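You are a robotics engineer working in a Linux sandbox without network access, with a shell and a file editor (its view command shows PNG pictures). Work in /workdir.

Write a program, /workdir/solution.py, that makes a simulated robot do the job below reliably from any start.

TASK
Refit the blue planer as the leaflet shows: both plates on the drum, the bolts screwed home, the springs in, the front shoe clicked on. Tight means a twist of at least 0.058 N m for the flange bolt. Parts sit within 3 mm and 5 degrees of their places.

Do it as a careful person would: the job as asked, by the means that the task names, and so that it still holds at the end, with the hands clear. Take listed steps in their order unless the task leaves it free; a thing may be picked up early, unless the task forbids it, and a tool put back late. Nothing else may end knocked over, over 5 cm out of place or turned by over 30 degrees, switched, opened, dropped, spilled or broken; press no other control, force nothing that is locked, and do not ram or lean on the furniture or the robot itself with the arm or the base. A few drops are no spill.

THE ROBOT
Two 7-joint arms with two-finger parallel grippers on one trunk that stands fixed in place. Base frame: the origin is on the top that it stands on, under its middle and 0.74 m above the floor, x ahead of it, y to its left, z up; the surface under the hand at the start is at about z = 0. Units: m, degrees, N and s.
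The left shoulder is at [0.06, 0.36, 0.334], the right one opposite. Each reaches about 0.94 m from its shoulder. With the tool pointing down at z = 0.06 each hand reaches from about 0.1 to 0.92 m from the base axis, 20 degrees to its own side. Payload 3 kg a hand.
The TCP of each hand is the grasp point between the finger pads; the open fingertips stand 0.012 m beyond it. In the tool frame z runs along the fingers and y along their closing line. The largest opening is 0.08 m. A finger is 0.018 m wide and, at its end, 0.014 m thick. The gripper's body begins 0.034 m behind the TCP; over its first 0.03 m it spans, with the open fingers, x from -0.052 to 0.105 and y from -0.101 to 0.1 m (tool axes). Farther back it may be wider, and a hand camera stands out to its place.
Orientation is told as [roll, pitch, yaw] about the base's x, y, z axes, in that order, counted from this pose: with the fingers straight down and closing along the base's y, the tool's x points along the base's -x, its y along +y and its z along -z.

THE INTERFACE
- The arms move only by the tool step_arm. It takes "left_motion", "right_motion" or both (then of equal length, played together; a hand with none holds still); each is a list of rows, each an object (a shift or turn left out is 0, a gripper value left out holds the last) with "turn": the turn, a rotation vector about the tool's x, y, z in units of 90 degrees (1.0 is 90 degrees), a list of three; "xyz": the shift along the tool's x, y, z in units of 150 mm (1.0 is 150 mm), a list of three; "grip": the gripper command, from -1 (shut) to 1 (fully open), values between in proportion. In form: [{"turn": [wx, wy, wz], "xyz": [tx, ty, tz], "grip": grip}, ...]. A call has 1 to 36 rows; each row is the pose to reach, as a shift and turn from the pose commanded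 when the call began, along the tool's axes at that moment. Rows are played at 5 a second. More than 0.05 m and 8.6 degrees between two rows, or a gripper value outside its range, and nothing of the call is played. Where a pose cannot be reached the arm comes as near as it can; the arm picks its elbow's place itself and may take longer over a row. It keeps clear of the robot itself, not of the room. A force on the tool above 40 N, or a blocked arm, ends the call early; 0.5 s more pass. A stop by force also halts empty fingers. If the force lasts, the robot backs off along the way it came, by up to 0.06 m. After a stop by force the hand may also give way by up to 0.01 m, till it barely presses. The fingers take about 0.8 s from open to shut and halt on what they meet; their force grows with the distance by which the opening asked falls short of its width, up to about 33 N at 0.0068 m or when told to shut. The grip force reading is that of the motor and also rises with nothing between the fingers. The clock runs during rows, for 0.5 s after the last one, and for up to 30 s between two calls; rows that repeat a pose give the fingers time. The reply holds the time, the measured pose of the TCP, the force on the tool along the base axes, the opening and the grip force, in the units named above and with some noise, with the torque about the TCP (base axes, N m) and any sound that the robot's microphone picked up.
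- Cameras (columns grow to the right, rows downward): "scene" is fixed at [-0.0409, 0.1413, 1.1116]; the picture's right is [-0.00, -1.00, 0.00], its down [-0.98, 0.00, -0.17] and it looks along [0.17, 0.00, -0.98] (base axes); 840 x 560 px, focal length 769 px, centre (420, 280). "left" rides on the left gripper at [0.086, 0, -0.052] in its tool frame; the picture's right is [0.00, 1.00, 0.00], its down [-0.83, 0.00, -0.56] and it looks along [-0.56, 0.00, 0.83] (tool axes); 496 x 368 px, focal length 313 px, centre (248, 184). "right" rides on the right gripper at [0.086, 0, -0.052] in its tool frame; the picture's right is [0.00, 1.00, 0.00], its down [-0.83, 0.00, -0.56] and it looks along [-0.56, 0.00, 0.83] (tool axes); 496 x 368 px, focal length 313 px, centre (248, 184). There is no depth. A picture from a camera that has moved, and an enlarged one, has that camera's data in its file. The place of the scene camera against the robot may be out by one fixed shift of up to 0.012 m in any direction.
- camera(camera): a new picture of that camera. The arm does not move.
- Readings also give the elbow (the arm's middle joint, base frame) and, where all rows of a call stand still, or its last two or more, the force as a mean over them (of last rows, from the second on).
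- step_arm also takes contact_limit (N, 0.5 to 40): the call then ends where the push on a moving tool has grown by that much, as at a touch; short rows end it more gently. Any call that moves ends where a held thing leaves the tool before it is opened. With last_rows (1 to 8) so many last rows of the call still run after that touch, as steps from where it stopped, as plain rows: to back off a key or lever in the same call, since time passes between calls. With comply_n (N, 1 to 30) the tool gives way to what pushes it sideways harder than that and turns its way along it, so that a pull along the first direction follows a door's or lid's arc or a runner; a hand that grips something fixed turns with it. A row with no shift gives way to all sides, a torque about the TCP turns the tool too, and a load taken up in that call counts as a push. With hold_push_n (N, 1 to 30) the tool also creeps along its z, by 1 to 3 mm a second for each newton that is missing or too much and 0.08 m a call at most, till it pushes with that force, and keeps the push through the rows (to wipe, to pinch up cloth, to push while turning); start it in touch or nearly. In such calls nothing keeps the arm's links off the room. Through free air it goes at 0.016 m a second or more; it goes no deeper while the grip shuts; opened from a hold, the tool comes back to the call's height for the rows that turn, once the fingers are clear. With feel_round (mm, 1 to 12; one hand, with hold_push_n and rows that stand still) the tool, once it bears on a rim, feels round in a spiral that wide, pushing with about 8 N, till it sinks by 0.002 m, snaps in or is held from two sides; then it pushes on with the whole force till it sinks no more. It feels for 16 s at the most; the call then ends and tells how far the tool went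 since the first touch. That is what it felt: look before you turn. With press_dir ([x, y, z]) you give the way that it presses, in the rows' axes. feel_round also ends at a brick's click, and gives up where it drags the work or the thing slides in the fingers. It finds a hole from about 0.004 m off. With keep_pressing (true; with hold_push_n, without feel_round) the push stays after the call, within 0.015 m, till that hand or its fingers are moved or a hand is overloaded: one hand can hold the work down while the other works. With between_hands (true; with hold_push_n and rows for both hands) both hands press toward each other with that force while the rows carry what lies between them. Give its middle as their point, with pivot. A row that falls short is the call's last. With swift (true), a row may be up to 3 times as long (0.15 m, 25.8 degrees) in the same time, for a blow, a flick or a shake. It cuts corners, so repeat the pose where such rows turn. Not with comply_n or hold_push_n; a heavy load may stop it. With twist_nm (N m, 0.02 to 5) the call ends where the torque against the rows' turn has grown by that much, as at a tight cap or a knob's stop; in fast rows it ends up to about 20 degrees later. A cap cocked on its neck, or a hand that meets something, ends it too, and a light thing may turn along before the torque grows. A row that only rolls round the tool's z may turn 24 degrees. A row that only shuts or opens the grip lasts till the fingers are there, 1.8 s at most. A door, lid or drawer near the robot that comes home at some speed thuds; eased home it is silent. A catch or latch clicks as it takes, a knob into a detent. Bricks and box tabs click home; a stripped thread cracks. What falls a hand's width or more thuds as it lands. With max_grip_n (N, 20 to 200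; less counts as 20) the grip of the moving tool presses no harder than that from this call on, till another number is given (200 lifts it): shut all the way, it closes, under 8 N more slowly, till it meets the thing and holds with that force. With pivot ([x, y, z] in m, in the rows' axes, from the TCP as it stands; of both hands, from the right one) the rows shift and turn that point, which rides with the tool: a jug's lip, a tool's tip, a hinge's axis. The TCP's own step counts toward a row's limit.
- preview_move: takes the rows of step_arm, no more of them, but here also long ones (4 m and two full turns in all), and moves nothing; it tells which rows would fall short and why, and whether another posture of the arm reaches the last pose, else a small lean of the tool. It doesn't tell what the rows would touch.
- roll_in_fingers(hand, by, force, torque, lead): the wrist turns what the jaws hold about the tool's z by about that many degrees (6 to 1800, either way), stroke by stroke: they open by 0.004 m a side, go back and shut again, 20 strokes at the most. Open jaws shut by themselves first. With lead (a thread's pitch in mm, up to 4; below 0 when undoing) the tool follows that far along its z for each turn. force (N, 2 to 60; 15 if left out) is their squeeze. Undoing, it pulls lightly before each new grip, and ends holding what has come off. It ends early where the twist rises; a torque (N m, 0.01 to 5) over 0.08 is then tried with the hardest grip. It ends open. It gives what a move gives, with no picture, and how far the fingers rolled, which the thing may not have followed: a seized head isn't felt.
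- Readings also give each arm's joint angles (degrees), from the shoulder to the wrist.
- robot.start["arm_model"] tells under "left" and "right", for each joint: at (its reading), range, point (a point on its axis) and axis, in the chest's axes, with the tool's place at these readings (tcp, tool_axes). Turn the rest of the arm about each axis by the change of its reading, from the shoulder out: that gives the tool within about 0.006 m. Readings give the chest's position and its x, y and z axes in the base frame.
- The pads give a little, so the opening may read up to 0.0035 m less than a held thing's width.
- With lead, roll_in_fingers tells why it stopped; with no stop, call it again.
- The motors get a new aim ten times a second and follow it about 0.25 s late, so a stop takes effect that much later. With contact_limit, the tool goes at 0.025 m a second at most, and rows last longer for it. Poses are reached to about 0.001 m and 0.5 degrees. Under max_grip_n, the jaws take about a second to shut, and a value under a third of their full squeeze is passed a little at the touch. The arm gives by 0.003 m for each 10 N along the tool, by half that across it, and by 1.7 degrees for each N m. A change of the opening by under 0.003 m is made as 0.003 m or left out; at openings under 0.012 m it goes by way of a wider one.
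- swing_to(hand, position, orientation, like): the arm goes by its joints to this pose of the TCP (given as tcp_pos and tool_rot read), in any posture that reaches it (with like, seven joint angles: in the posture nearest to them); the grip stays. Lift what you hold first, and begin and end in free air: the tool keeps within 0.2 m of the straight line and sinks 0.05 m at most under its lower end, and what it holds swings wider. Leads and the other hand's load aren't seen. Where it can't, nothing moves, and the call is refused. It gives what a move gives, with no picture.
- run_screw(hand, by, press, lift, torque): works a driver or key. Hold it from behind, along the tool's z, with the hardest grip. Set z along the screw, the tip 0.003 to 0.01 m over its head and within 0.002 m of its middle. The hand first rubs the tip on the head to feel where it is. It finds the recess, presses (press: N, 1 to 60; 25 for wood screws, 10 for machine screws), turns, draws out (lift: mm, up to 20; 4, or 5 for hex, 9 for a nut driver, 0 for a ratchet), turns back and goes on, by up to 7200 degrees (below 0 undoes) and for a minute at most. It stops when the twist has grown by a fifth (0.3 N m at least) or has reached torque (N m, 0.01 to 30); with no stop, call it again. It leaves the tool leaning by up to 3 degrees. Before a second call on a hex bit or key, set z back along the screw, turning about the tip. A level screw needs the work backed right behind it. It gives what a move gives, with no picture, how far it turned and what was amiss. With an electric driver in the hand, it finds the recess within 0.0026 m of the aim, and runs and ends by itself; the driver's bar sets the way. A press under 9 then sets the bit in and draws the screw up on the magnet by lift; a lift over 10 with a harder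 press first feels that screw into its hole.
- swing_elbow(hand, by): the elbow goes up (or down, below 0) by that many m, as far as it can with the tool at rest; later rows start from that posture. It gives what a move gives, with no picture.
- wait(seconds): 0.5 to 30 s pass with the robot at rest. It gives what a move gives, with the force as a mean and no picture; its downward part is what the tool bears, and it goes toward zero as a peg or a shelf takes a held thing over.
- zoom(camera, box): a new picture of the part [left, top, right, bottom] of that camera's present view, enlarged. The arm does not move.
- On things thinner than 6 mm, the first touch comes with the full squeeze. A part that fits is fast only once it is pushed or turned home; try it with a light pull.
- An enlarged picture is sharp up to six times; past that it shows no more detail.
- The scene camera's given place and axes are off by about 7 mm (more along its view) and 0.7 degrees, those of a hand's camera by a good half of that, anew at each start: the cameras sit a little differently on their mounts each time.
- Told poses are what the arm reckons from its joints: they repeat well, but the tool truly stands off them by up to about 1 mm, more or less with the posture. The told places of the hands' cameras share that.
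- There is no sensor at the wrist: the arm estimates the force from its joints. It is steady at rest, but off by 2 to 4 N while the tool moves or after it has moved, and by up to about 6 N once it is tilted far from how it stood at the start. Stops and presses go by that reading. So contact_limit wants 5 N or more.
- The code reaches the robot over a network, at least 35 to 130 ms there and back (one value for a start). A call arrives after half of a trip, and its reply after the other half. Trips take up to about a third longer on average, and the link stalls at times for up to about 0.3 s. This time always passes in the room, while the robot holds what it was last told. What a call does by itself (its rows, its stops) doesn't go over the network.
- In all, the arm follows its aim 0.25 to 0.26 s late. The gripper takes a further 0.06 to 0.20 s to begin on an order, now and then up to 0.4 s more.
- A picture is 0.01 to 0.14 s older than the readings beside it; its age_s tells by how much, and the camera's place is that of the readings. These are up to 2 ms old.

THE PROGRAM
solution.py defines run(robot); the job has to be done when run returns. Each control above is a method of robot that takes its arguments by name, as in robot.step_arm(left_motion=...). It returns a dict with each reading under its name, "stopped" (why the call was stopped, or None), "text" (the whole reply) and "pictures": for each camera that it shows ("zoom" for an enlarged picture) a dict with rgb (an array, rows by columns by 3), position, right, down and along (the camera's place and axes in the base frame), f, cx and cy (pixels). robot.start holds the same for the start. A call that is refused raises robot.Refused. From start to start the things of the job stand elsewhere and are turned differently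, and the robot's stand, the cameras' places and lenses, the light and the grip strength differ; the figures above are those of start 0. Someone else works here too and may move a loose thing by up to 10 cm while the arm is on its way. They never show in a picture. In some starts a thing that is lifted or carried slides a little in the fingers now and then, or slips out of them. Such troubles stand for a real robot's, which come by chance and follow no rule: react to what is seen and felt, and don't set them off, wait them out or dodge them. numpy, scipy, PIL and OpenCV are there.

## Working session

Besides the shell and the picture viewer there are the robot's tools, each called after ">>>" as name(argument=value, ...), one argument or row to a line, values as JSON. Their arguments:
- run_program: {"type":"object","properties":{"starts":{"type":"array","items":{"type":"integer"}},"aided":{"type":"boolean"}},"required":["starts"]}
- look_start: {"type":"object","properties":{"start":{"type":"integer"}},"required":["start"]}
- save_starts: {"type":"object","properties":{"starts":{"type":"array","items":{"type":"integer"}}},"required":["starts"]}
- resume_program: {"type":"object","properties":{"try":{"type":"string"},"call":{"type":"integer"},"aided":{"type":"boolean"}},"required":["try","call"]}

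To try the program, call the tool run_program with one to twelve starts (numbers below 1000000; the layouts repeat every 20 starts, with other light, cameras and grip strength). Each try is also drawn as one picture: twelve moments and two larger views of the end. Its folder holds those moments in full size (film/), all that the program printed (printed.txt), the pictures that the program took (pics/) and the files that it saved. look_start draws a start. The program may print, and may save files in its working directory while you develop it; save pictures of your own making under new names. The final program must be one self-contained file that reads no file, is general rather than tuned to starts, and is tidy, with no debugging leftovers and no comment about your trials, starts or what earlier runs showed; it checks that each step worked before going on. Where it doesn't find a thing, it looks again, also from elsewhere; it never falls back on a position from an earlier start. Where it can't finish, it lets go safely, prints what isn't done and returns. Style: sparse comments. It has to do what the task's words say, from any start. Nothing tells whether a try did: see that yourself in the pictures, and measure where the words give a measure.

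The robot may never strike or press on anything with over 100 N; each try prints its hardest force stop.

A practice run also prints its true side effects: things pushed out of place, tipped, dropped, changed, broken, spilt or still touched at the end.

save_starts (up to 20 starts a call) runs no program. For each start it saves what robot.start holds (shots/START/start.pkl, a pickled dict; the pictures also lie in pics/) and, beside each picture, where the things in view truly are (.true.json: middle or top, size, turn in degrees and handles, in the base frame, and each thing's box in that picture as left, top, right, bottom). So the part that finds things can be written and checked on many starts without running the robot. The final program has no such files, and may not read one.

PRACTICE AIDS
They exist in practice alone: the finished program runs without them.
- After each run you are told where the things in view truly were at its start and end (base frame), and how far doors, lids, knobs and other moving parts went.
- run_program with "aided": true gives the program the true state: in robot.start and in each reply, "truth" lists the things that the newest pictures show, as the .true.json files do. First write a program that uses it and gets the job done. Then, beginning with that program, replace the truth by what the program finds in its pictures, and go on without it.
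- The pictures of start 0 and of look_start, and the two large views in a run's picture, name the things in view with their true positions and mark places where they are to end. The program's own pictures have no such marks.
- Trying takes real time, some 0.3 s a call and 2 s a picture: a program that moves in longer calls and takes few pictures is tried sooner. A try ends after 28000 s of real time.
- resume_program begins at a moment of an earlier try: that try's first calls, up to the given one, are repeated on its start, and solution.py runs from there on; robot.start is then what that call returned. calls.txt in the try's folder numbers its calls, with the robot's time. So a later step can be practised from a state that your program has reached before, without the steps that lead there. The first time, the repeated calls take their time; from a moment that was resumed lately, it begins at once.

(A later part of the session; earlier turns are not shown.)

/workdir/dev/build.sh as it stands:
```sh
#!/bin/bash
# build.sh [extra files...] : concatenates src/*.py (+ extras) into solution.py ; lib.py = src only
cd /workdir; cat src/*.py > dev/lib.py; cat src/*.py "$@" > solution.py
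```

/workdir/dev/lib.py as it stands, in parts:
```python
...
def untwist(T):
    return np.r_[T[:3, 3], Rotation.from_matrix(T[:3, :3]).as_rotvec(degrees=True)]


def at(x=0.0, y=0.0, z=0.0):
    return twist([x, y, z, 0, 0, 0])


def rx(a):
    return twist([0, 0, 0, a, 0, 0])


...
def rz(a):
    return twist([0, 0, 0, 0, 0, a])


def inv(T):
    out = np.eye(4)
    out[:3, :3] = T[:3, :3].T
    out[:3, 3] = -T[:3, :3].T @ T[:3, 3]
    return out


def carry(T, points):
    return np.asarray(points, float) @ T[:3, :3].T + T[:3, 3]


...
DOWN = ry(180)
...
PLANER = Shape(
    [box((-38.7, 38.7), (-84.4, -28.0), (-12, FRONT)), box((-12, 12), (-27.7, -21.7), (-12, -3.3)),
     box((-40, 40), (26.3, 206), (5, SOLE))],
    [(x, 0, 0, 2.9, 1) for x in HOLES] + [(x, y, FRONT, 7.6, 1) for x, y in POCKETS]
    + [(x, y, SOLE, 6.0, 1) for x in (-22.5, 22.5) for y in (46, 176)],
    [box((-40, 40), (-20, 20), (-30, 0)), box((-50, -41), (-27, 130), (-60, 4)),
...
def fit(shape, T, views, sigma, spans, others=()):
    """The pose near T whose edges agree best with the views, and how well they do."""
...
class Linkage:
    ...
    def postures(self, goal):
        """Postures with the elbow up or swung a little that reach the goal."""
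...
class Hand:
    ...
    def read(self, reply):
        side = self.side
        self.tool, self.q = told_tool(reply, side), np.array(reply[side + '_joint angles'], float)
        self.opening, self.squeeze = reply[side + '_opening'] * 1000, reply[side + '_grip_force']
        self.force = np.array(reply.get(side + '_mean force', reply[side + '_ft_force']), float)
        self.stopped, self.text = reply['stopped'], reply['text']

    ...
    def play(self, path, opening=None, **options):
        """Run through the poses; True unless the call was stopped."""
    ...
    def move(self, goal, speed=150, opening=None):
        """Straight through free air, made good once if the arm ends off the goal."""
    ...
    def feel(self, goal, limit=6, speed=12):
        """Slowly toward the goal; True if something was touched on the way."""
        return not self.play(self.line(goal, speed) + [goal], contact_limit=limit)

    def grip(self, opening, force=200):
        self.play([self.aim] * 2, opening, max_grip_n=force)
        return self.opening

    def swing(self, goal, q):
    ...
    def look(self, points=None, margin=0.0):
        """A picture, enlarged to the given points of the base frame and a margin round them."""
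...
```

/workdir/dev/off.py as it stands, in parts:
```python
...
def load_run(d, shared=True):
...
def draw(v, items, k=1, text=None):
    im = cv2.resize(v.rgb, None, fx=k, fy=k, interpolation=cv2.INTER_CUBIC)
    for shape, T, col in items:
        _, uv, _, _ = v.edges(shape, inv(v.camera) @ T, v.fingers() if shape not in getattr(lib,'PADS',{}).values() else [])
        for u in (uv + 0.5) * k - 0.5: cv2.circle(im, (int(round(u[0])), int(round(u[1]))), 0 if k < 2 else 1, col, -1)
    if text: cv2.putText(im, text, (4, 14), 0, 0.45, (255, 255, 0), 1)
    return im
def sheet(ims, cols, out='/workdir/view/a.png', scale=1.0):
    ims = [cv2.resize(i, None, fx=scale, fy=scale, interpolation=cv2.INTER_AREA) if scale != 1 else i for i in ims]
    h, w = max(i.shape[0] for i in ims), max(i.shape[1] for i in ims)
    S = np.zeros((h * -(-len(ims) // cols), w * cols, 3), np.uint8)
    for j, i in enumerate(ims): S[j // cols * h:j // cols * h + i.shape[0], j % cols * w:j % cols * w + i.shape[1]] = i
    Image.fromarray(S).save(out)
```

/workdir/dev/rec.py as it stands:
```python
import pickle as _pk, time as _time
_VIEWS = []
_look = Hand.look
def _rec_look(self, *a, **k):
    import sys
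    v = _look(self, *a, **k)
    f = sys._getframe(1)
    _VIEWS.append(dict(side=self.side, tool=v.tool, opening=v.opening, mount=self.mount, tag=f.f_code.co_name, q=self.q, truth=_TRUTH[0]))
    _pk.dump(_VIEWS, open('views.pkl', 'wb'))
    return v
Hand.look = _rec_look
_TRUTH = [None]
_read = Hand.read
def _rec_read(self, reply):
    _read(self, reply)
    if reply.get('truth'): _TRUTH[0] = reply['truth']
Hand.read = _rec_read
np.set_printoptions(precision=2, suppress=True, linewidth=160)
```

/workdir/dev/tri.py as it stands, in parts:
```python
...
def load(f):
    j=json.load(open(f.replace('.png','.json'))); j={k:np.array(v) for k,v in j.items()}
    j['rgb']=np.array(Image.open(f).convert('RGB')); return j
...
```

View /workdir/view/a.png

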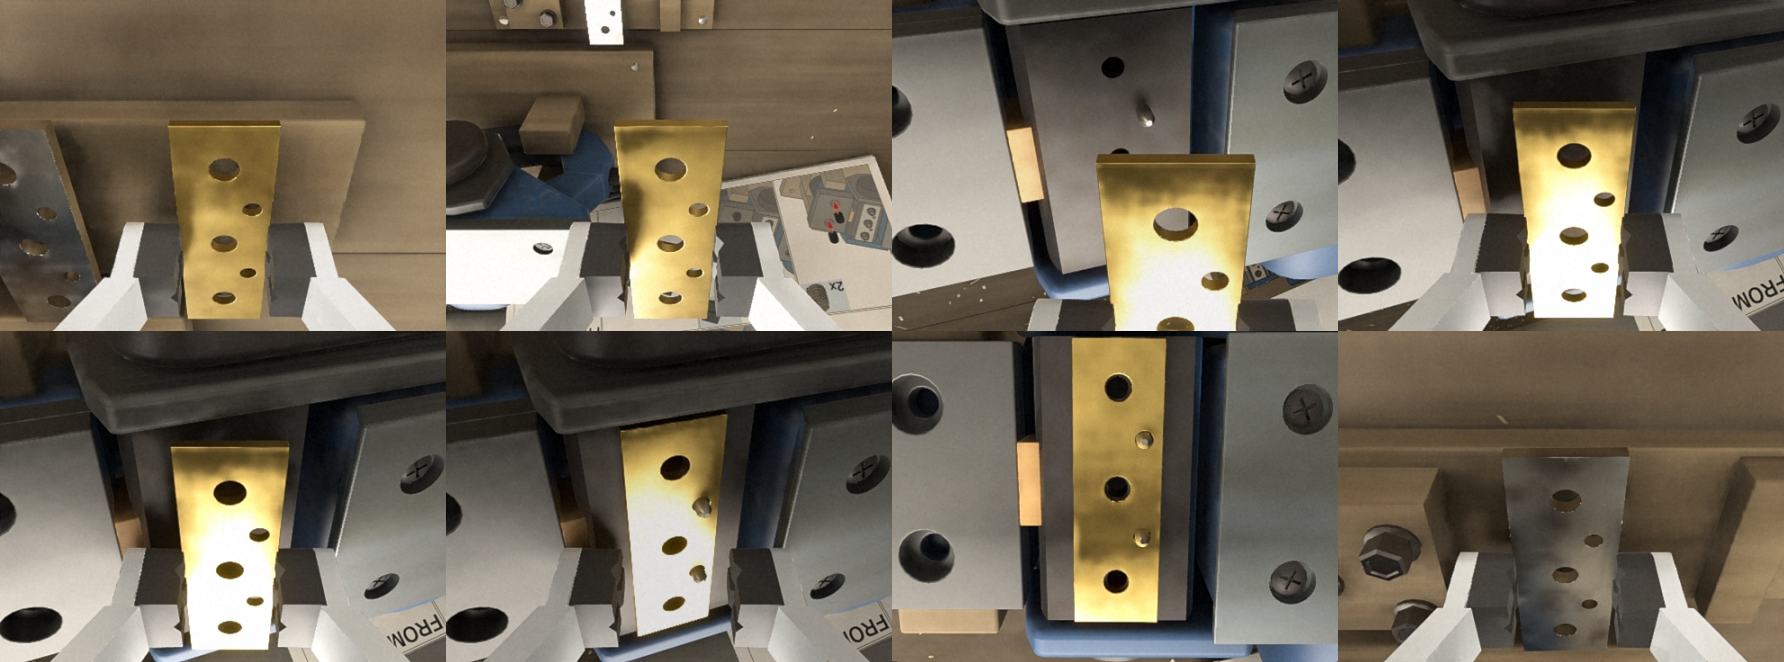

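View /workdir/runs/013_start1/film.png

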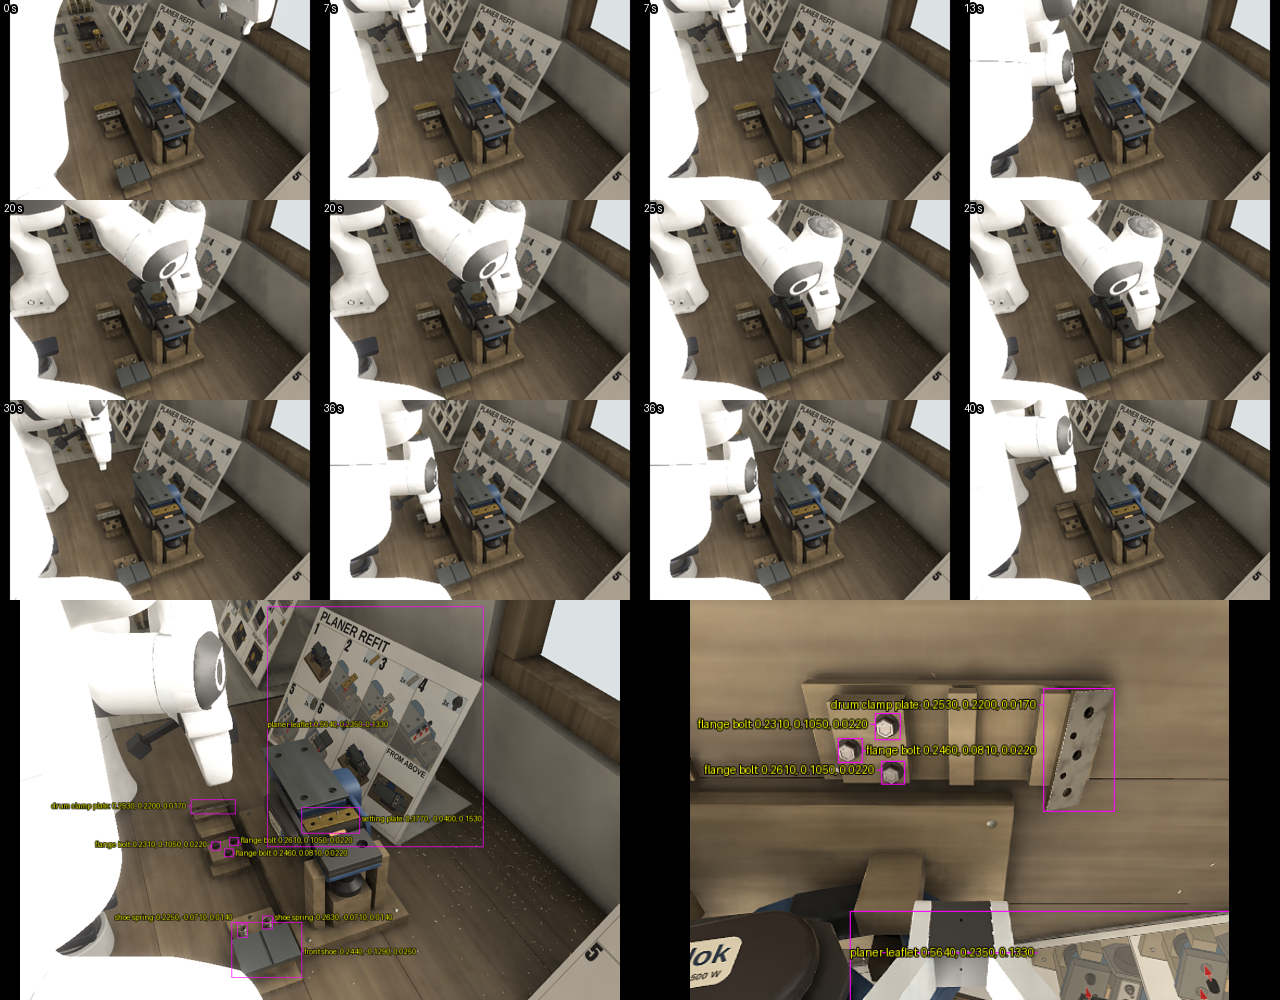

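```bash
cd /workdir && cat > dev/m0.py <<'E'
def setup(robot):
    global L, R, go, say, park, truth, S, H, P, tru
    L, R = Hand(robot, 'left'), Hand(robot, 'right')
    def go(h, T):
        for q in h.linkage.postures(T):
            try:
                h.swing(T, q); return True
            except (robot.Refused, Trouble) as e: print('fail', T[:3,3], e)
    def say(h, s): print(s, h.tool[:3,3]-H, h.force, 'open %.2f'%h.opening, h.squeeze, (h.stopped or '')[:70], [l for l in h.text.split('\n') if 'sound' in l.lower() or 'heard' in l.lower()])
    def park(h):
        s = h.linkage.side
        go(h, at(100, 850*s, 500) @ rz(90*s) @ DOWN)
    def tru(name): return [(np.array(t['centre'])*1000-H, t['tilt'], t['yaw']) for t in _TRUTH[0] if name in t['name']]
    truth = {}
    for t in robot.start['truth']: truth.setdefault(t['name'], []).append(t)
    S = np.array(truth['setting plate'][0]['centre'])*1000
    H = np.array([S[0]+133, S[1]-240, 152])
    P = at(*H)
def plates(robot, deep=3, pics=True):
    park(L)
    for name, dy, w, th, z0 in (('setting', 0, 24, 2.5, 0), ('clamp', -52, 27, 4, 2.5)):
        plate = at(S[0], S[1]+dy, 20)
        d = deep - (th == 4) * 1.5
        G = plate @ at(z=12 - d) @ DOWN
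        go(R, at(z=220) @ G)
        R.move(at(z=20) @ G, opening=w+10)
        R.move(G, 30)
        R.grip(0)
        R.move(at(z=15) @ G, 30); R.move(at(z=220) @ G)
        held = inv(G) @ plate
        a = 17
        lay = P @ at(0, -12, z0) @ rx(a) @ at(0, 12, 0)
        T = lay @ inv(held)
        R.move(at(z=50) @ T)
        R.move(at(z=10) @ T, 60); R.look(H, 45); R.play([R.aim]); print(name, 'in hand', tru(name)[0][0] + H - (R.tool @ held @ at(z=th/2))[:3,3])
        R.feel(at(z=-1) @ T, 5, 6); print('short by', R.tool[:3,3] - T[:3,3])
        R.grip(w+4)
        R.move(R.aim @ at(z=-60), 60)
        R.look(H, 45); R.play([R.aim]); print(tru(name))
E
cat > dev/m1.py <<'E'
def run(robot):
    setup(robot); plates(robot)
E
dev/build.sh dev/rec.py dev/m0.py dev/m1.py
```

```text
(no output)
```

>>> run_program(
  starts=[1,9,10,14],
  aided=true,
)

```text
start 1: the program crashed; ended at 35 s after 23 calls; force stops 0; side effects: none; picture: runs/014_start1/film.png
truly, at the start (base frame, m): setting plate middle [0.244, 0.2, 0.021], turned -90.0 degrees; drum clamp plate middle [0.244, 0.148, 0.022], turned -90.0 degrees; shoe spring middle [0.225, -0.071, 0.014], turned -90.0 degrees; shoe spring middle [0.263, -0.071, 0.014], turned -90.0 degrees; flange bolt middle [0.231, 0.105, 0.022], turned -90.0 degrees; flange bolt middle [0.261, 0.105, 0.022], turned -90.0 degrees; flange bolt middle [0.246, 0.081, 0.022], turned -90.0 degrees; front shoe middle [0.244, -0.129, 0.025], turned -90.0 degrees; planer leaflet middle [0.564, 0.235, 0.133], turned -76.0 degrees
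truly, at the end (base frame, m): setting plate middle [0.377, -0.04, 0.153], turned -91.0 degrees; drum clamp plate middle [0.244, 0.148, 0.022], turned -90.0 degrees; shoe spring middle [0.225, -0.071, 0.014], turned -90.0 degrees; shoe spring middle [0.263, -0.071, 0.014], turned -90.0 degrees; flange bolt middle [0.231, 0.105, 0.022], turned -90.0 degrees; flange bolt middle [0.261, 0.105, 0.022], turned -90.0 degrees; flange bolt middle [0.246, 0.081, 0.022], turned -90.0 degrees; front shoe middle [0.244, -0.129, 0.025], turned -90.0 degrees; planer leaflet middle [0.564, 0.235, 0.133], turned -76.0 degrees
setting in hand [-0.4  -1.13  0.42]
short by [ 0.4  -0.04  5.38]
[(array([0., 0., 1.]), 0, -91.0)]
Traceback (most recent call last):
  File "solution.py", line 554, in run
    setup(robot); plates(robot)
                  ~~~~~~^^^^^^^
  File "solution.py", line 540, in plates
    R.move(G, 30)
    ~~~~~~^^^^^^^
  File "solution.py", line 454, in move
    raise Trouble(f'the {self.side} arm fell short')
<run_path>.Trouble: the right arm fell short

start 9: the program crashed; ended at 36 s after 23 calls; force stops 1, the hardest at 40 N; side effects: none; picture: runs/014_start9/film.png
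truly, at the start (base frame, m): setting plate middle [0.244, 0.1, 0.021], turned -90.0 degrees; drum clamp plate middle [0.244, 0.048, 0.022], turned -90.0 degrees; shoe spring middle [0.225, -0.17, 0.014], turned -83.0 degrees; shoe spring middle [0.263, -0.171, 0.014], turned -90.0 degrees; flange bolt middle [0.231, 0.005, 0.022], turned -90.0 degrees; flange bolt middle [0.261, 0.005, 0.022], turned -90.0 degrees; flange bolt middle [0.246, -0.019, 0.022], turned -90.0 degrees; front shoe middle [0.244, -0.229, 0.025], turned -90.0 degrees; planer leaflet middle [0.594, 0.138, 0.133], turned -91.0 degrees
truly, at the end (base frame, m): setting plate middle [0.377, -0.14, 0.153], turned -90.0 degrees; drum clamp plate middle [0.244, 0.048, 0.022], turned -90.0 degrees; flange bolt middle [0.231, 0.005, 0.022], turned -90.0 degrees; flange bolt middle [0.261, 0.005, 0.022], turned -90.0 degrees; flange bolt middle [0.246, -0.019, 0.022], turned -90.0 degrees; planer leaflet middle [0.594, 0.138, 0.133], turned -91.0 degrees
setting in hand [-0.1  -0.67  0.41]
short by [ 0.   -0.24  5.38]
[(array([0., 0., 1.]), 0, -90.0)]
Traceback (most recent call last):
  File "solution.py", line 554, in run
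    setup(robot); plates(robot)
                  ~~~~~~^^^^^^^
  File "solution.py", line 540, in plates
    R.move(G, 30)
    ~~~~~~^^^^^^^
  File "solution.py", line 448, in move
    raise Trouble(f'the {self.side} arm was stopped: {self.stopped}')
<run_path>.Trouble: the right arm was stopped: stopped in row 2 (right hand): the force on the tool passed its limit at 40 N (the readings are from after the stop); the commanded pose is now the measured one

start 10: the program crashed; ended at 8 s after 8 calls; force stops 1, the hardest at 40 N; side effects: none; picture: runs/014_start10/film.png
truly, at the start (base frame, m): setting plate middle [0.194, 0.2, 0.021], turned -90.0 degrees; drum clamp plate middle [0.194, 0.148, 0.022], turned -90.0 degrees; shoe spring middle [0.175, -0.071, 0.014], turned -90.0 degrees; shoe spring middle [0.213, -0.071, 0.014], turned -90.0 degrees; flange bolt middle [0.181, 0.105, 0.022], turned -90.0 degrees; flange bolt middle [0.211, 0.105, 0.022], turned -90.0 degrees; flange bolt middle [0.196, 0.081, 0.022], turned -90.0 degrees; front shoe middle [0.194, -0.129, 0.025], turned -90.0 degrees; planer leaflet middle [0.525, 0.27, 0.133], turned -83.0 degrees
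truly, at the end (base frame, m): setting plate middle [0.194, 0.2, 0.021], turned -90.0 degrees; drum clamp plate middle [0.194, 0.148, 0.022], turned -90.0 degrees; shoe spring middle [0.175, -0.071, 0.014], turned -90.0 degrees; shoe spring middle [0.213, -0.071, 0.014], turned -90.0 degrees; flange bolt middle [0.181, 0.105, 0.022], turned -90.0 degrees; flange bolt middle [0.211, 0.105, 0.022], turned -90.0 degrees; flange bolt middle [0.196, 0.081, 0.022], turned -90.0 degrees; front shoe middle [0.194, -0.129, 0.025], turned -90.0 degrees; planer leaflet middle [0.525, 0.27, 0.133], turned -83.0 degrees
fail [194. 200. 249.] it found no way there; nothing moved
fail [194. 200. 249.] it found no way there; nothing moved
fail [194. 200. 249.] it found no way there; nothing moved
fail [194. 200. 249.] it found no way there; nothing moved
fail [194. 200. 249.] it found no way there; nothing moved
Traceback (most recent call last):
  File "solution.py", line 554, in run
    setup(robot); plates(robot)
                  ~~~~~~^^^^^^^
  File "solution.py", line 539, in plates
    R.move(at(z=20) @ G, opening=w+10)
    ~~~~~~^^^^^^^^^^^^^^^^^^^^^^^^^^^^
  File "solution.py", line 448, in move
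    raise Trouble(f'the {self.side} arm was stopped: {self.stopped}')
<run_path>.Trouble: the right arm was stopped: stopped in row 15 (right hand): the force on the tool passed its limit at 40 N (the readings are from after the stop); the commanded pose is now the measured one

start 14: the program ran to its end; ended at 53 s after 35 calls; force stops 0; side effects: none; picture: runs/014_start14/film.png
truly, at the start (base frame, m): setting plate middle [0.144, 0.15, 0.021], turned -90.0 degrees; drum clamp plate middle [0.144, 0.098, 0.022], turned -90.0 degrees; shoe spring middle [0.125, -0.121, 0.014], turned -90.0 degrees; shoe spring middle [0.163, -0.121, 0.014], turned -90.0 degrees; flange bolt middle [0.131, 0.055, 0.022], turned -90.0 degrees; flange bolt middle [0.161, 0.055, 0.022], turned -90.0 degrees; flange bolt middle [0.146, 0.031, 0.022], turned -90.0 degrees; front shoe middle [0.144, -0.179, 0.025], turned -90.0 degrees; planer leaflet middle [0.508, 0.275, 0.133], turned -87.0 degrees
truly, at the end (base frame, m): setting plate middle [0.277, -0.09, 0.153], turned -90.0 degrees; drum clamp plate middle [0.277, -0.09, 0.156], turned -90.0 degrees; shoe spring middle [0.125, -0.121, 0.014], turned -90.0 degrees; shoe spring middle [0.163, -0.121, 0.014], turned -90.0 degrees; flange bolt middle [0.131, 0.055, 0.022], turned -90.0 degrees; flange bolt middle [0.161, 0.055, 0.022], turned -90.0 degrees; flange bolt middle [0.146, 0.031, 0.022], turned -90.0 degrees; front shoe middle [0.144, -0.179, 0.025], turned -90.0 degrees; pivot nut middle [0.277, -0.47, 0.049], turned -90.0 degrees
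setting in hand [-0.08 -0.04  0.32]
short by [0.7  0.06 5.38]
[(array([0., 0., 1.]), 0, -90.0)]
clamp in hand [-0.45  1.1  -1.98]
short by [0.   0.09 1.85]
[(array([0., 0., 4.]), 0, -90.0)]
```

```bash
cd /workdir
cat > dev/t_fit.py <<'E'
from off import *
def station(d):
    import json
    m = pickle.load(open(d+'/views.pkl','rb'))[0]['truth']
    S = np.array([t for t in m if t['name']=='setting plate'][0]['centre'])*1000
    return at(S[0]+133, S[1]-240, 152)
if __name__ == '__main__':
    ims=[]
    for s in (0,3):
        d=f'runs/010_start{s}'; vs=load_run(d); P=station(d)
        for v in [vs[0]]+vs[3:6]:
            t=time.time()
            T,q=fit(PLANER,P,[v],[5,5,5,1,1,1],[8,5,3,1.5,0.8])
            print(untwist(inv(P)@T),round(q,2),time.time()-t)
            ims.append(draw(v,[(PLANER,T,(255,0,0))],2))
    sheet(ims,4,scale=0.5)
E
python3 dev/t_fit.py
```

```text
[-2.32 -3.25  6.07  0.77  0.13 -0.39] 0.77 0.04344010353088379
[-1.96 -2.59  2.89 -0.57  0.01 -0.23] 0.91 0.05877208709716797
[-3.02 -2.67  1.43 -0.16 -0.25 -0.45] 0.91 0.05889463424682617
[ 2.1  -3.09  2.02 -0.29 -0.09 -0.3 ] 0.9 0.05648016929626465
[ 3.87  1.42  7.09  0.22 -0.37  0.75] 0.74 0.04169273376464844
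[ 4.36  1.81  1.74  0.09 -0.33 -0.14] 0.9 0.05714702606201172
[ 0.7   0.92  1.43 -0.12 -0.6  -0.58] 0.54 0.058878421783447266
[-1.32  3.12  2.92 -0.48 -0.09  0.12] 0.93 0.05615997314453125
```

View /workdir/view/a.png

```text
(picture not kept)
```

```bash
cd /workdir && cat > dev/m2.py <<'E'
def setup2(robot, x0, y0):
    global L, R, go, say, park, truth, S, H, P, tru
    robot.start['truth'] = [dict(name='setting plate', centre=[x0/1000, y0/1000, .021])]
    setup(robot)
def run(robot):
    print(list(robot.start), list(robot.start['pictures']))
E
dev/build.sh dev/rec.py dev/m0.py dev/m2.py
```

```text
(no output)
```

>>> resume_program(
  try="014_start14",
  call=35,
  aided=true,
)

```text
start 14: the program ran to its end; ended at 53 s after 0 calls; force stops 0; side effects: none; picture: runs/015_start14/film.png
truly, at the start (base frame, m): setting plate middle [0.144, 0.15, 0.021], turned -90.0 degrees; drum clamp plate middle [0.144, 0.098, 0.022], turned -90.0 degrees; shoe spring middle [0.125, -0.121, 0.014], turned -90.0 degrees; shoe spring middle [0.163, -0.121, 0.014], turned -90.0 degrees; flange bolt middle [0.131, 0.055, 0.022], turned -90.0 degrees; flange bolt middle [0.161, 0.055, 0.022], turned -90.0 degrees; flange bolt middle [0.146, 0.031, 0.022], turned -90.0 degrees; front shoe middle [0.144, -0.179, 0.025], turned -90.0 degrees; planer leaflet middle [0.508, 0.275, 0.133], turned -87.0 degrees
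truly, at the end (base frame, m): setting plate middle [0.277, -0.09, 0.153], turned -90.0 degrees; drum clamp plate middle [0.277, -0.09, 0.156], turned -90.0 degrees; shoe spring middle [0.125, -0.121, 0.014], turned -90.0 degrees; shoe spring middle [0.163, -0.121, 0.014], turned -90.0 degrees; flange bolt middle [0.131, 0.055, 0.022], turned -90.0 degrees; flange bolt middle [0.161, 0.055, 0.022], turned -90.0 degrees; flange bolt middle [0.146, 0.031, 0.022], turned -90.0 degrees; front shoe middle [0.144, -0.179, 0.025], turned -90.0 degrees; pivot nut middle [0.277, -0.47, 0.049], turned -90.0 degrees
['stopped', 'text', 'clock', 'left_tcp_pos', 'left_tool_rot', 'left_ft_force', 'left_mean force', 'left_torque', 'left_opening', 'left_grip_force', 'left_joint angles', 'left_elbow', 'right_tcp_pos', 'right_tool_rot', 'right_ft_force', 'right_mean force', 'right_torque', 'right_opening', 'right_grip_force', 'right_joint angles', 'right_elbow', "right joints allow a turn about the tool's z of", 'chest position', 'chest axes', 'truth', 'pictures', 'arm_model'] []
```

```bash
cd /workdir && cat >> dev/m0.py <<'E'
def setup2(robot, x0, y0):
    robot.start['truth'] = [dict(name='setting plate', centre=[x0/1000, y0/1000, .021])]
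    for s in ('left', 'right'): robot.start['pictures'][s] = dict(f=313., rgb=np.zeros((368, 496, 3)))
    setup(robot)
E
cat > dev/m2.py <<'E'
def run(robot):
    setup2(robot, 144, 150)
    B = at(S[0]+17, S[1]-95, 31)
    G = B @ at(z=7.2) @ DOWN
    R.move(at(z=200) @ G, opening=16)
    R.move(at(z=20) @ G); R.look(B[:3,3], 25)
    R.move(G, 20); say(R, 'at bolt'); R.look(B[:3,3], 25)
    R.grip(0); say(R, 'grip'); R.look(B[:3,3], 25)
    R.move(at(z=20) @ G, 30); R.move(at(z=200) @ G); R.look(carry(R.tool, [0,0,15]), 20)
    T = P @ at(z=6.5+18+7.2) @ DOWN
    R.move(at(z=30) @ T); R.move(at(z=2) @ T, 40); R.look(H+[0,0,12], 20); say(R, 'above')
    R.feel(at(z=-10) @ T, 5, 6); say(R, 'down'); R.look(H+[0,0,12], 20)
    for k in range(4):
        r = robot.roll_in_fingers(hand='right', by=360, force=15, torque=0.07, lead=1.0); R.read(r); R.aim = R.tool
        print(r['text'][:900] if k == 0 else r['text'][:250]); say(R, 'rolled'); print(untwist(inv(T) @ R.tool), r['clock'])
        R.look(H+[0,0,12], 20); R.play([R.aim]); print(tru('bolt'))
E
dev/build.sh dev/rec.py dev/m0.py dev/m2.py
```

```text
(no output)
```

>>> resume_program(
  try="014_start14",
  call=35,
  aided=true,
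)

```text
start 14: the program ran to its end; ended at 185 s after 27 calls; force stops 0; side effects: none; picture: runs/016_start14/film.png
truly, at the start (base frame, m): setting plate middle [0.144, 0.15, 0.021], turned -90.0 degrees; drum clamp plate middle [0.144, 0.098, 0.022], turned -90.0 degrees; shoe spring middle [0.125, -0.121, 0.014], turned -90.0 degrees; shoe spring middle [0.163, -0.121, 0.014], turned -90.0 degrees; flange bolt middle [0.131, 0.055, 0.022], turned -90.0 degrees; flange bolt middle [0.161, 0.055, 0.022], turned -90.0 degrees; flange bolt middle [0.146, 0.031, 0.022], turned -90.0 degrees; front shoe middle [0.144, -0.179, 0.025], turned -90.0 degrees; planer leaflet middle [0.508, 0.275, 0.133], turned -87.0 degrees
truly, at the end (base frame, m): setting plate middle [0.277, -0.09, 0.153], turned -90.0 degrees; drum clamp plate middle [0.277, -0.09, 0.156], turned -90.0 degrees; shoe spring middle [0.125, -0.121, 0.014], turned -90.0 degrees; shoe spring middle [0.163, -0.121, 0.014], turned -90.0 degrees; flange bolt middle [0.131, 0.055, 0.022], turned -90.0 degrees; flange bolt middle [0.277, -0.09, 0.156], turned -92.0 degrees; flange bolt middle [0.146, 0.031, 0.022], turned -90.0 degrees; front shoe middle [0.144, -0.179, 0.025], turned -90.0 degrees; planer leaflet middle [0.508, 0.275, 0.133], turned -87.0 degrees
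pped in row 9 (right hand): the force on the tool changed by as muc []
clock: 98.3
left_tcp_pos: [0.1002, 0.85, 0.5007]
left_tool_rot: [0.1, -0.3, 89.9]
left_ft_force: [0.5, 0.0, -1.3]
left_mean force: [0.63, -0.05, -1.45]
left_torque: [-0.31, -0.03, -0.02]
left_opening: 0.0799
left_grip_force: 0.1
left_joint angles: [-84.5, -12.4, -0.7, 107.7, -0.3, 84.4, 4.7]
left_elbow: [0.0599, 0.3721, 0.6603]
right_tcp_pos: [0.2778, -0.09, 0.1763]
right_tool_rot: [-0.1, -0.1, -0.5]
right_ft_force: [0.2, 1.7, 0.8]
right_mean force: [0.19, 1.62, 0.76]
right_torque: [-0.11, 0.1, -0.1]
right_opening: 0.0171
right_grip_force: 0.0
right_joint angles: [25.0, -20.3, 29.9, 164.5, 17.6, 34.5, 39.3]
right_elbow: [0.0039, -0.341, 0.6549]
chest position: [0.0001, -0.0001, 0.3341]
chest axes: [[1.0, 0.0, 0.0], [0.0, 1.0, 0.0], [0.0, 0.0, 1.0]]
fingers rolled: 360.0
strokes: 4
rolled [ 0.8  0.  24.3] [0.19 1.62 0.76] open 17.10 0.0  []
[-0.8  0.   7.4  0.1 -0.1  0.5] 98.3
[(array([-146.,  145., -130.]), 0, -90.0), (array([0., 0., 7.]), 0, -91.0), (array([-131.,  121., -130.]), 0, -90.0)]
clock: 126.2
left_tcp_pos: [0.1002, 0.85, 0.5007]
left_tool_rot: [0.1, -0.3, 89.9]
left_ft_force: [0.3, -0.3, -1.5]
left_mean force: [0.41, -0.28, -1.5]
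left_torque: [-0.19, -0.08, -0.03]
left_opening: 0.0799
left_grip_force: 0.0
left_joint angles: [
rolled [ 0.5  0.2 23.7] [-2.55 -1.1  -0.7 ] open 16.00 0.1  []
[-0.5  0.2  8.   0.4  0.2  1.1] 126.2
[(array([-146.,  145., -130.]), 0, -90.0), (array([0., 0., 6.]), 0, -91.0), (array([-131.,  121., -130.]), 0, -90.0)]
clock: 155.5
left_tcp_pos: [0.1002, 0.85, 0.5007]
left_tool_rot: [0.1, -0.3, 89.9]
left_ft_force: [0.8, -0.2, -1.7]
left_mean force: [0.73, -0.14, -1.73]
left_torque: [-0.2, -0.01, -0.04]
left_opening: 0.0799
left_grip_force: 0.0
left_joint angles: [
rolled [ 0.1  0.3 22.2] [-3.    0.33  0.34] open 16.00 0.1  []
[-0.1   0.3   9.5   0.8   0.01  1.8 ] 155.5
[(array([-146.,  145., -130.]), 0, -90.0), (array([0., 0., 5.]), 0, -91.0), (array([-131.,  121., -130.]), 0, -90.0)]
clock: 183.7
left_tcp_pos: [0.1002, 0.85, 0.5007]
left_tool_rot: [0.1, -0.3, 89.9]
left_ft_force: [0.6, -0.2, -1.6]
left_mean force: [0.77, -0.11, -1.73]
left_torque: [-0.18, -0.06, -0.01]
left_opening: 0.0799
left_grip_force: 0.2
left_joint angles: 
rolled [ 0.   0.3 20.6] [-1.9  -0.08  1.06] open 16.00 0.0  []
[ 0.    0.3  11.1   0.89  0.42  2.  ] 183.7
[(array([-146.,  145., -130.]), 0, -90.0), (array([0., 0., 4.]), 0, -92.0), (array([-131.,  121., -130.]), 0, -90.0)]
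```

```bash
cd /workdir && head -8 runs/016_start14/printed.txt | cut -c1-250; python3 - <<'E'
import sys; sys.path.insert(0,'dev')
from off import *
vs = load_run('runs/016_start14')
sheet([v.rgb for v in vs[:12]], 4, scale=0.9)
E
```

```text
at bolt [-116.4  144.5 -113.3] [-0.6  0.6  0.4] open 16.00 0.1  []
grip [-116.4  144.5 -113.1] [-1.42 -0.18  0.17] open 8.80 27.4  []
above [-0.4 -0.5 33.3] [-1.4  0.4  0.8] open 8.80 27.1  []
down [-0.5  0.2 25.3] [-1.3  3.5  2.8] open 8.80 26.8 stopped in row 9 (right hand): the force on the tool changed by as muc []
clock: 98.3
left_tcp_pos: [0.1002, 0.85, 0.5007]
left_tool_rot: [0.1, -0.3, 89.9]
left_ft_force: [0.5, 0.0, -1.3]
```

View /workdir/view/a.png

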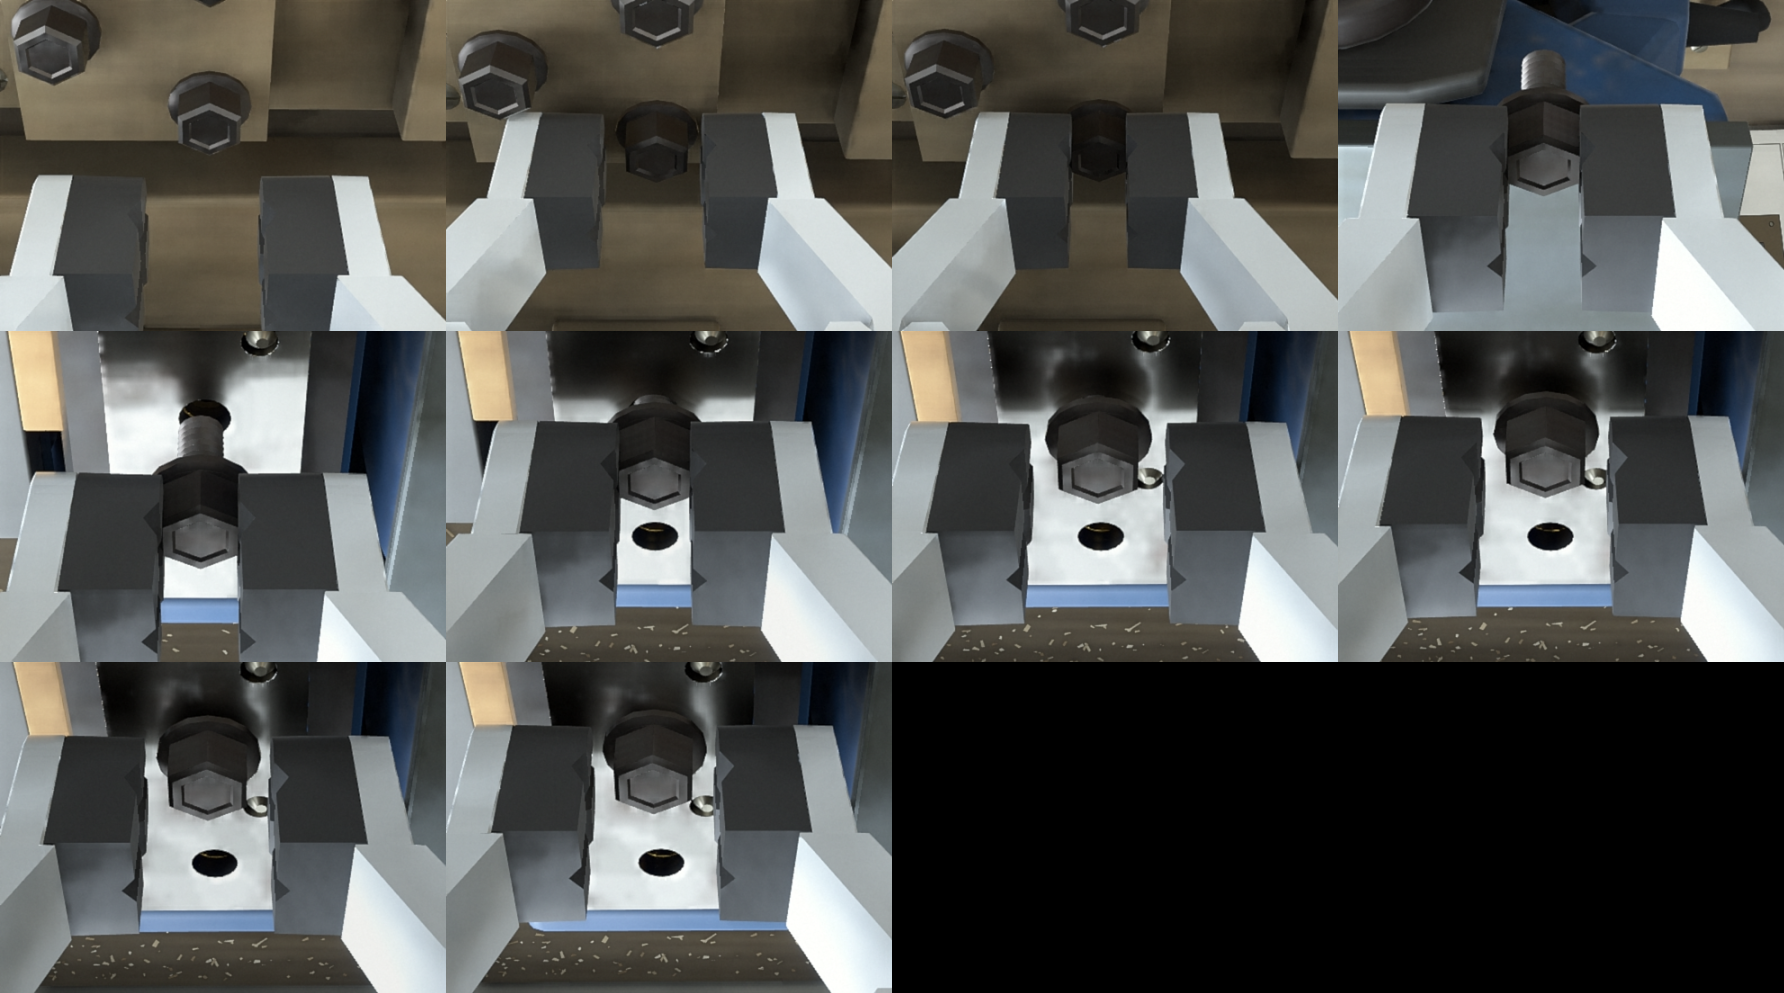

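```bash
cd /workdir && tail -3 runs/016_start14/calls.txt; cat > dev/m2.py <<'E'
def extra(r): return {k: v for k, v in r.items() if not k.startswith(('left_', 'right_', 'chest', 'truth', 'pictures', 'text', 'arm_model'))}
def run(robot):
    setup2(robot, 144, 150)
    def screw(by, n):
        for k in range(n):
            r = robot.roll_in_fingers(hand='right', by=by, force=15, torque=0.075, lead=1.0); R.read(r); R.aim = R.tool
            print(extra(r), r['text'].split('\n')[-2:], r['right_torque']); say(R, 'rolled')
            R.look(R.tool[:3,3]-[0,0,10], 25); R.play([R.aim]); print(tru('bolt'))
            if r['fingers rolled'] < by - 5: break
    screw(360, 3)
    R.move(at(z=60) @ R.aim)
    B = at(S[0]-13, S[1]-95, 31)
    G = B @ at(z=7.2) @ DOWN
    R.move(at(z=200) @ G, opening=16)
    R.move(at(z=20) @ G)
    R.move(G, 20); say(R, 'at bolt')
    R.grip(0); say(R, 'grip'); R.look(B[:3,3], 25)
    R.move(at(z=20) @ G, 30); R.move(at(z=200) @ G)
    T = P @ at(27, z=6.5+18+7.2) @ DOWN
    R.move(at(z=30) @ T); R.move(at(z=2) @ T, 40)
    R.feel(at(z=-10) @ T, 5, 6); say(R, 'down')
    screw(1800, 2)
E
dev/build.sh dev/rec.py dev/m0.py dev/m2.py
```

```text
60 183.7 s roll_in_fingers
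61 183.8 s zoom
62 184.7 s step_arm
```

>>> resume_program(
  try="016_start14",
  call=62,
  aided=true,
)

```text
start 14: the program ran to its end; ended at 301 s after 17 calls; force stops 0; side effects: refit bolt1 is still touched; picture: runs/017_start14/film.png
truly, at the start (base frame, m): setting plate middle [0.144, 0.15, 0.021], turned -90.0 degrees; drum clamp plate middle [0.144, 0.098, 0.022], turned -90.0 degrees; shoe spring middle [0.125, -0.121, 0.014], turned -90.0 degrees; shoe spring middle [0.163, -0.121, 0.014], turned -90.0 degrees; flange bolt middle [0.131, 0.055, 0.022], turned -90.0 degrees; flange bolt middle [0.161, 0.055, 0.022], turned -90.0 degrees; flange bolt middle [0.146, 0.031, 0.022], turned -90.0 degrees; front shoe middle [0.144, -0.179, 0.025], turned -90.0 degrees; planer leaflet middle [0.508, 0.275, 0.133], turned -87.0 degrees
truly, at the end (base frame, m): setting plate middle [0.277, -0.09, 0.153], turned -90.0 degrees; drum clamp plate middle [0.277, -0.09, 0.156], turned -90.0 degrees; shoe spring middle [0.125, -0.121, 0.014], turned -90.0 degrees; shoe spring middle [0.163, -0.121, 0.014], turned -90.0 degrees; flange bolt middle [0.304, -0.09, 0.158], turned -2.0 degrees; flange bolt middle [0.277, -0.09, 0.155], turned -94.0 degrees; flange bolt middle [0.146, 0.031, 0.022], turned -90.0 degrees; front shoe middle [0.144, -0.179, 0.025], turned -90.0 degrees; planer leaflet middle [0.508, 0.275, 0.133], turned -87.0 degrees
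{'stopped': 'the twist at the wrist rose to the torque asked for', 'clock': 219.4, 'fingers rolled': 318.0, 'strokes': 5} ['strokes: 5', 'stopped: the twist at the wrist rose to the torque asked for'] [0.09, -0.15, 0.05]
rolled [ 0.   0.2 19.4] [-2.79  0.19  0.48] open 16.00 0.1 the twist at the wrist rose to the torque asked for []
[(array([-146.,  145., -130.]), 0, -90.0), (array([0., 0., 3.]), 0, -94.0), (array([-131.,  121., -130.]), 0, -90.0)]
at bolt [-145.8  145.1 -114. ] [-1.1  0.3  2. ] open 16.00 0.1  []
grip [-145.9  145.1 -114. ] [-1.09  0.23  1.99] open 8.80 26.7  []
down [27.3  0.1 24.6] [-4.3  2.1  1.1] open 8.80 26.9 stopped in row 9 (right hand): the force on the tool changed by as muc []
{'stopped': None, 'clock': 300.1, 'fingers rolled': 990.0, 'strokes': 7} ['fingers rolled: 990.0', 'strokes: 7'] [-0.22, -0.21, 0.15]
rolled [26.9  1.2 24.4] [-1.81  0.61  0.26] open 16.20 0.0  []
[(array([27.,  0.,  6.]), 0, -2.0), (array([0., 0., 3.]), 0, -94.0), (array([-131.,  121., -130.]), 0, -90.0)]
```

```bash
cd /workdir && tail -18 runs/017_start14/calls.txt | tr '\n' ';'; cat > dev/m2.py <<'E'
def extra(r): return {k: v for k, v in r.items() if not k.startswith(('left_', 'right_', 'chest', 'truth', 'pictures', 'text', 'arm_model'))}
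def run(robot):
    setup2(robot, 144, 150)
    def tq():
        r = robot.wait(seconds=1.0); R.read(r); return r['right_torque'][2], r['right_tool_rot'][2], r['right_opening'], r['right_grip_force'], extra(r)
    print(tq())
    A = R.aim
    R.grip(0); print('shut', tq())
    for a in (2, 4, 6, 8, 10, 12, 15, 18, 22, 26, 30):
        R.play([A @ rz(a)]); print(a, tq(), [l for l in R.text.split('\n')[-2:] if 'chest' not in l])
    R.grip(17); print(tq())
    R.look(R.tool[:3,3]-[0,0,10], 25); R.play([R.aim]); print(tru('bolt'))
E
dev/build.sh dev/rec.py dev/m0.py dev/m2.py
```

```text
62 184.7 s step_arm;63 219.4 s roll_in_fingers;64 219.5 s zoom;65 220.3 s step_arm;66 221.7 s step_arm;67 224.1 s step_arm;68 226.2 s step_arm;69 228.0 s step_arm;70 229.4 s step_arm;71 229.6 s zoom;72 231.2 s step_arm;73 233.2 s step_arm;74 235.6 s step_arm;75 237.3 s step_arm;76 239.7 s step_arm;77 300.1 s roll_in_fingers;78 300.2 s zoom;79 301.0 s step_arm;
```

>>> resume_program(
  try="017_start14",
  call=65,
  aided=true,
)

```text
start 14: the program ran to its end; ended at 256 s after 29 calls; force stops 0; side effects: none; picture: runs/018_start14/film.png
truly, at the start (base frame, m): setting plate middle [0.144, 0.15, 0.021], turned -90.0 degrees; drum clamp plate middle [0.144, 0.098, 0.022], turned -90.0 degrees; shoe spring middle [0.125, -0.121, 0.014], turned -90.0 degrees; shoe spring middle [0.163, -0.121, 0.014], turned -90.0 degrees; flange bolt middle [0.131, 0.055, 0.022], turned -90.0 degrees; flange bolt middle [0.161, 0.055, 0.022], turned -90.0 degrees; flange bolt middle [0.146, 0.031, 0.022], turned -90.0 degrees; front shoe middle [0.144, -0.179, 0.025], turned -90.0 degrees; planer leaflet middle [0.508, 0.275, 0.133], turned -87.0 degrees
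truly, at the end (base frame, m): setting plate middle [0.277, -0.09, 0.153], turned -90.0 degrees; drum clamp plate middle [0.277, -0.09, 0.156], turned -90.0 degrees; shoe spring middle [0.125, -0.121, 0.014], turned -90.0 degrees; shoe spring middle [0.163, -0.121, 0.014], turned -90.0 degrees; flange bolt middle [0.131, 0.055, 0.022], turned -90.0 degrees; flange bolt middle [0.277, -0.09, 0.155], turned -110.0 degrees; flange bolt middle [0.146, 0.031, 0.022], turned -90.0 degrees; front shoe middle [0.144, -0.179, 0.025], turned -90.0 degrees; planer leaflet middle [0.508, 0.275, 0.133], turned -87.0 degrees
(0.05, 56.9, 0.016, 0.1, {'stopped': None, 'clock': 221.9})
shut (0.03, 56.9, 0.0088, 27.4, {'stopped': None, 'clock': 224.9})
2 (-0.02, 54.8, 0.0088, 26.9, {'stopped': None, 'clock': 227.4}) []
4 (0.05, 52.8, 0.0088, 26.9, {'stopped': None, 'clock': 229.8}) []
6 (0.0, 51.1, 0.0088, 26.2, {'stopped': None, 'clock': 232.2}) []
8 (-0.03, 49.0, 0.0088, 26.7, {'stopped': None, 'clock': 234.7}) []
10 (0.03, 46.9, 0.009, 26.8, {'stopped': None, 'clock': 237.1}) []
12 (0.01, 45.0, 0.009, 28.3, {'stopped': None, 'clock': 239.6}) []
15 (0.07, 42.1, 0.009, 27.2, {'stopped': None, 'clock': 242.0}) []
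18 (-0.03, 39.0, 0.0092, 27.2, {'stopped': None, 'clock': 244.5}) []
22 (0.02, 34.9, 0.009, 27.0, {'stopped': None, 'clock': 246.9}) []
26 (0.02, 30.9, 0.0094, 26.8, {'stopped': None, 'clock': 249.4}) []
30 (0.03, 27.2, 0.0095, 26.8, {'stopped': None, 'clock': 251.8}) []
(-0.03, 27.0, 0.0166, 0.0, {'stopped': None, 'clock': 255.1})
[(array([-146.,  145., -130.]), 0, -90.0), (array([0., 0., 3.]), 0, -110.0), (array([-131.,  121., -130.]), 0, -90.0)]
```

```bash
cd /workdir && cat > dev/m2.py <<'E'
def extra(r): return {k: v for k, v in r.items() if not k.startswith(('left_', 'right_', 'chest', 'truth', 'pictures', 'text', 'arm_model'))}
def run(robot):
    setup2(robot, 144, 150)
    T = P @ at(z=20.8) @ rz(-45) @ DOWN
    for tq in (0.06, 0.075, 0.1, 0.1, 0.15, 0.2, 0.3, 0.5):
        R.move(at(z=12) @ R.aim, opening=17); R.move(at(z=12) @ T); R.move(T, 20)
        r = robot.roll_in_fingers(hand='right', by=90, force=30, torque=tq, lead=1.0); R.read(r); R.aim = R.tool
        R.look(R.tool[:3,3]-[0,0,10], 25); R.play([R.aim]); print(tq, extra(r), r['right_tool_rot'][2], R.tool[2,3]-152, [t for t in tru('bolt') if t[0][2] > 0])
E
dev/build.sh dev/rec.py dev/m0.py dev/m2.py
```

```text
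(no output)
```

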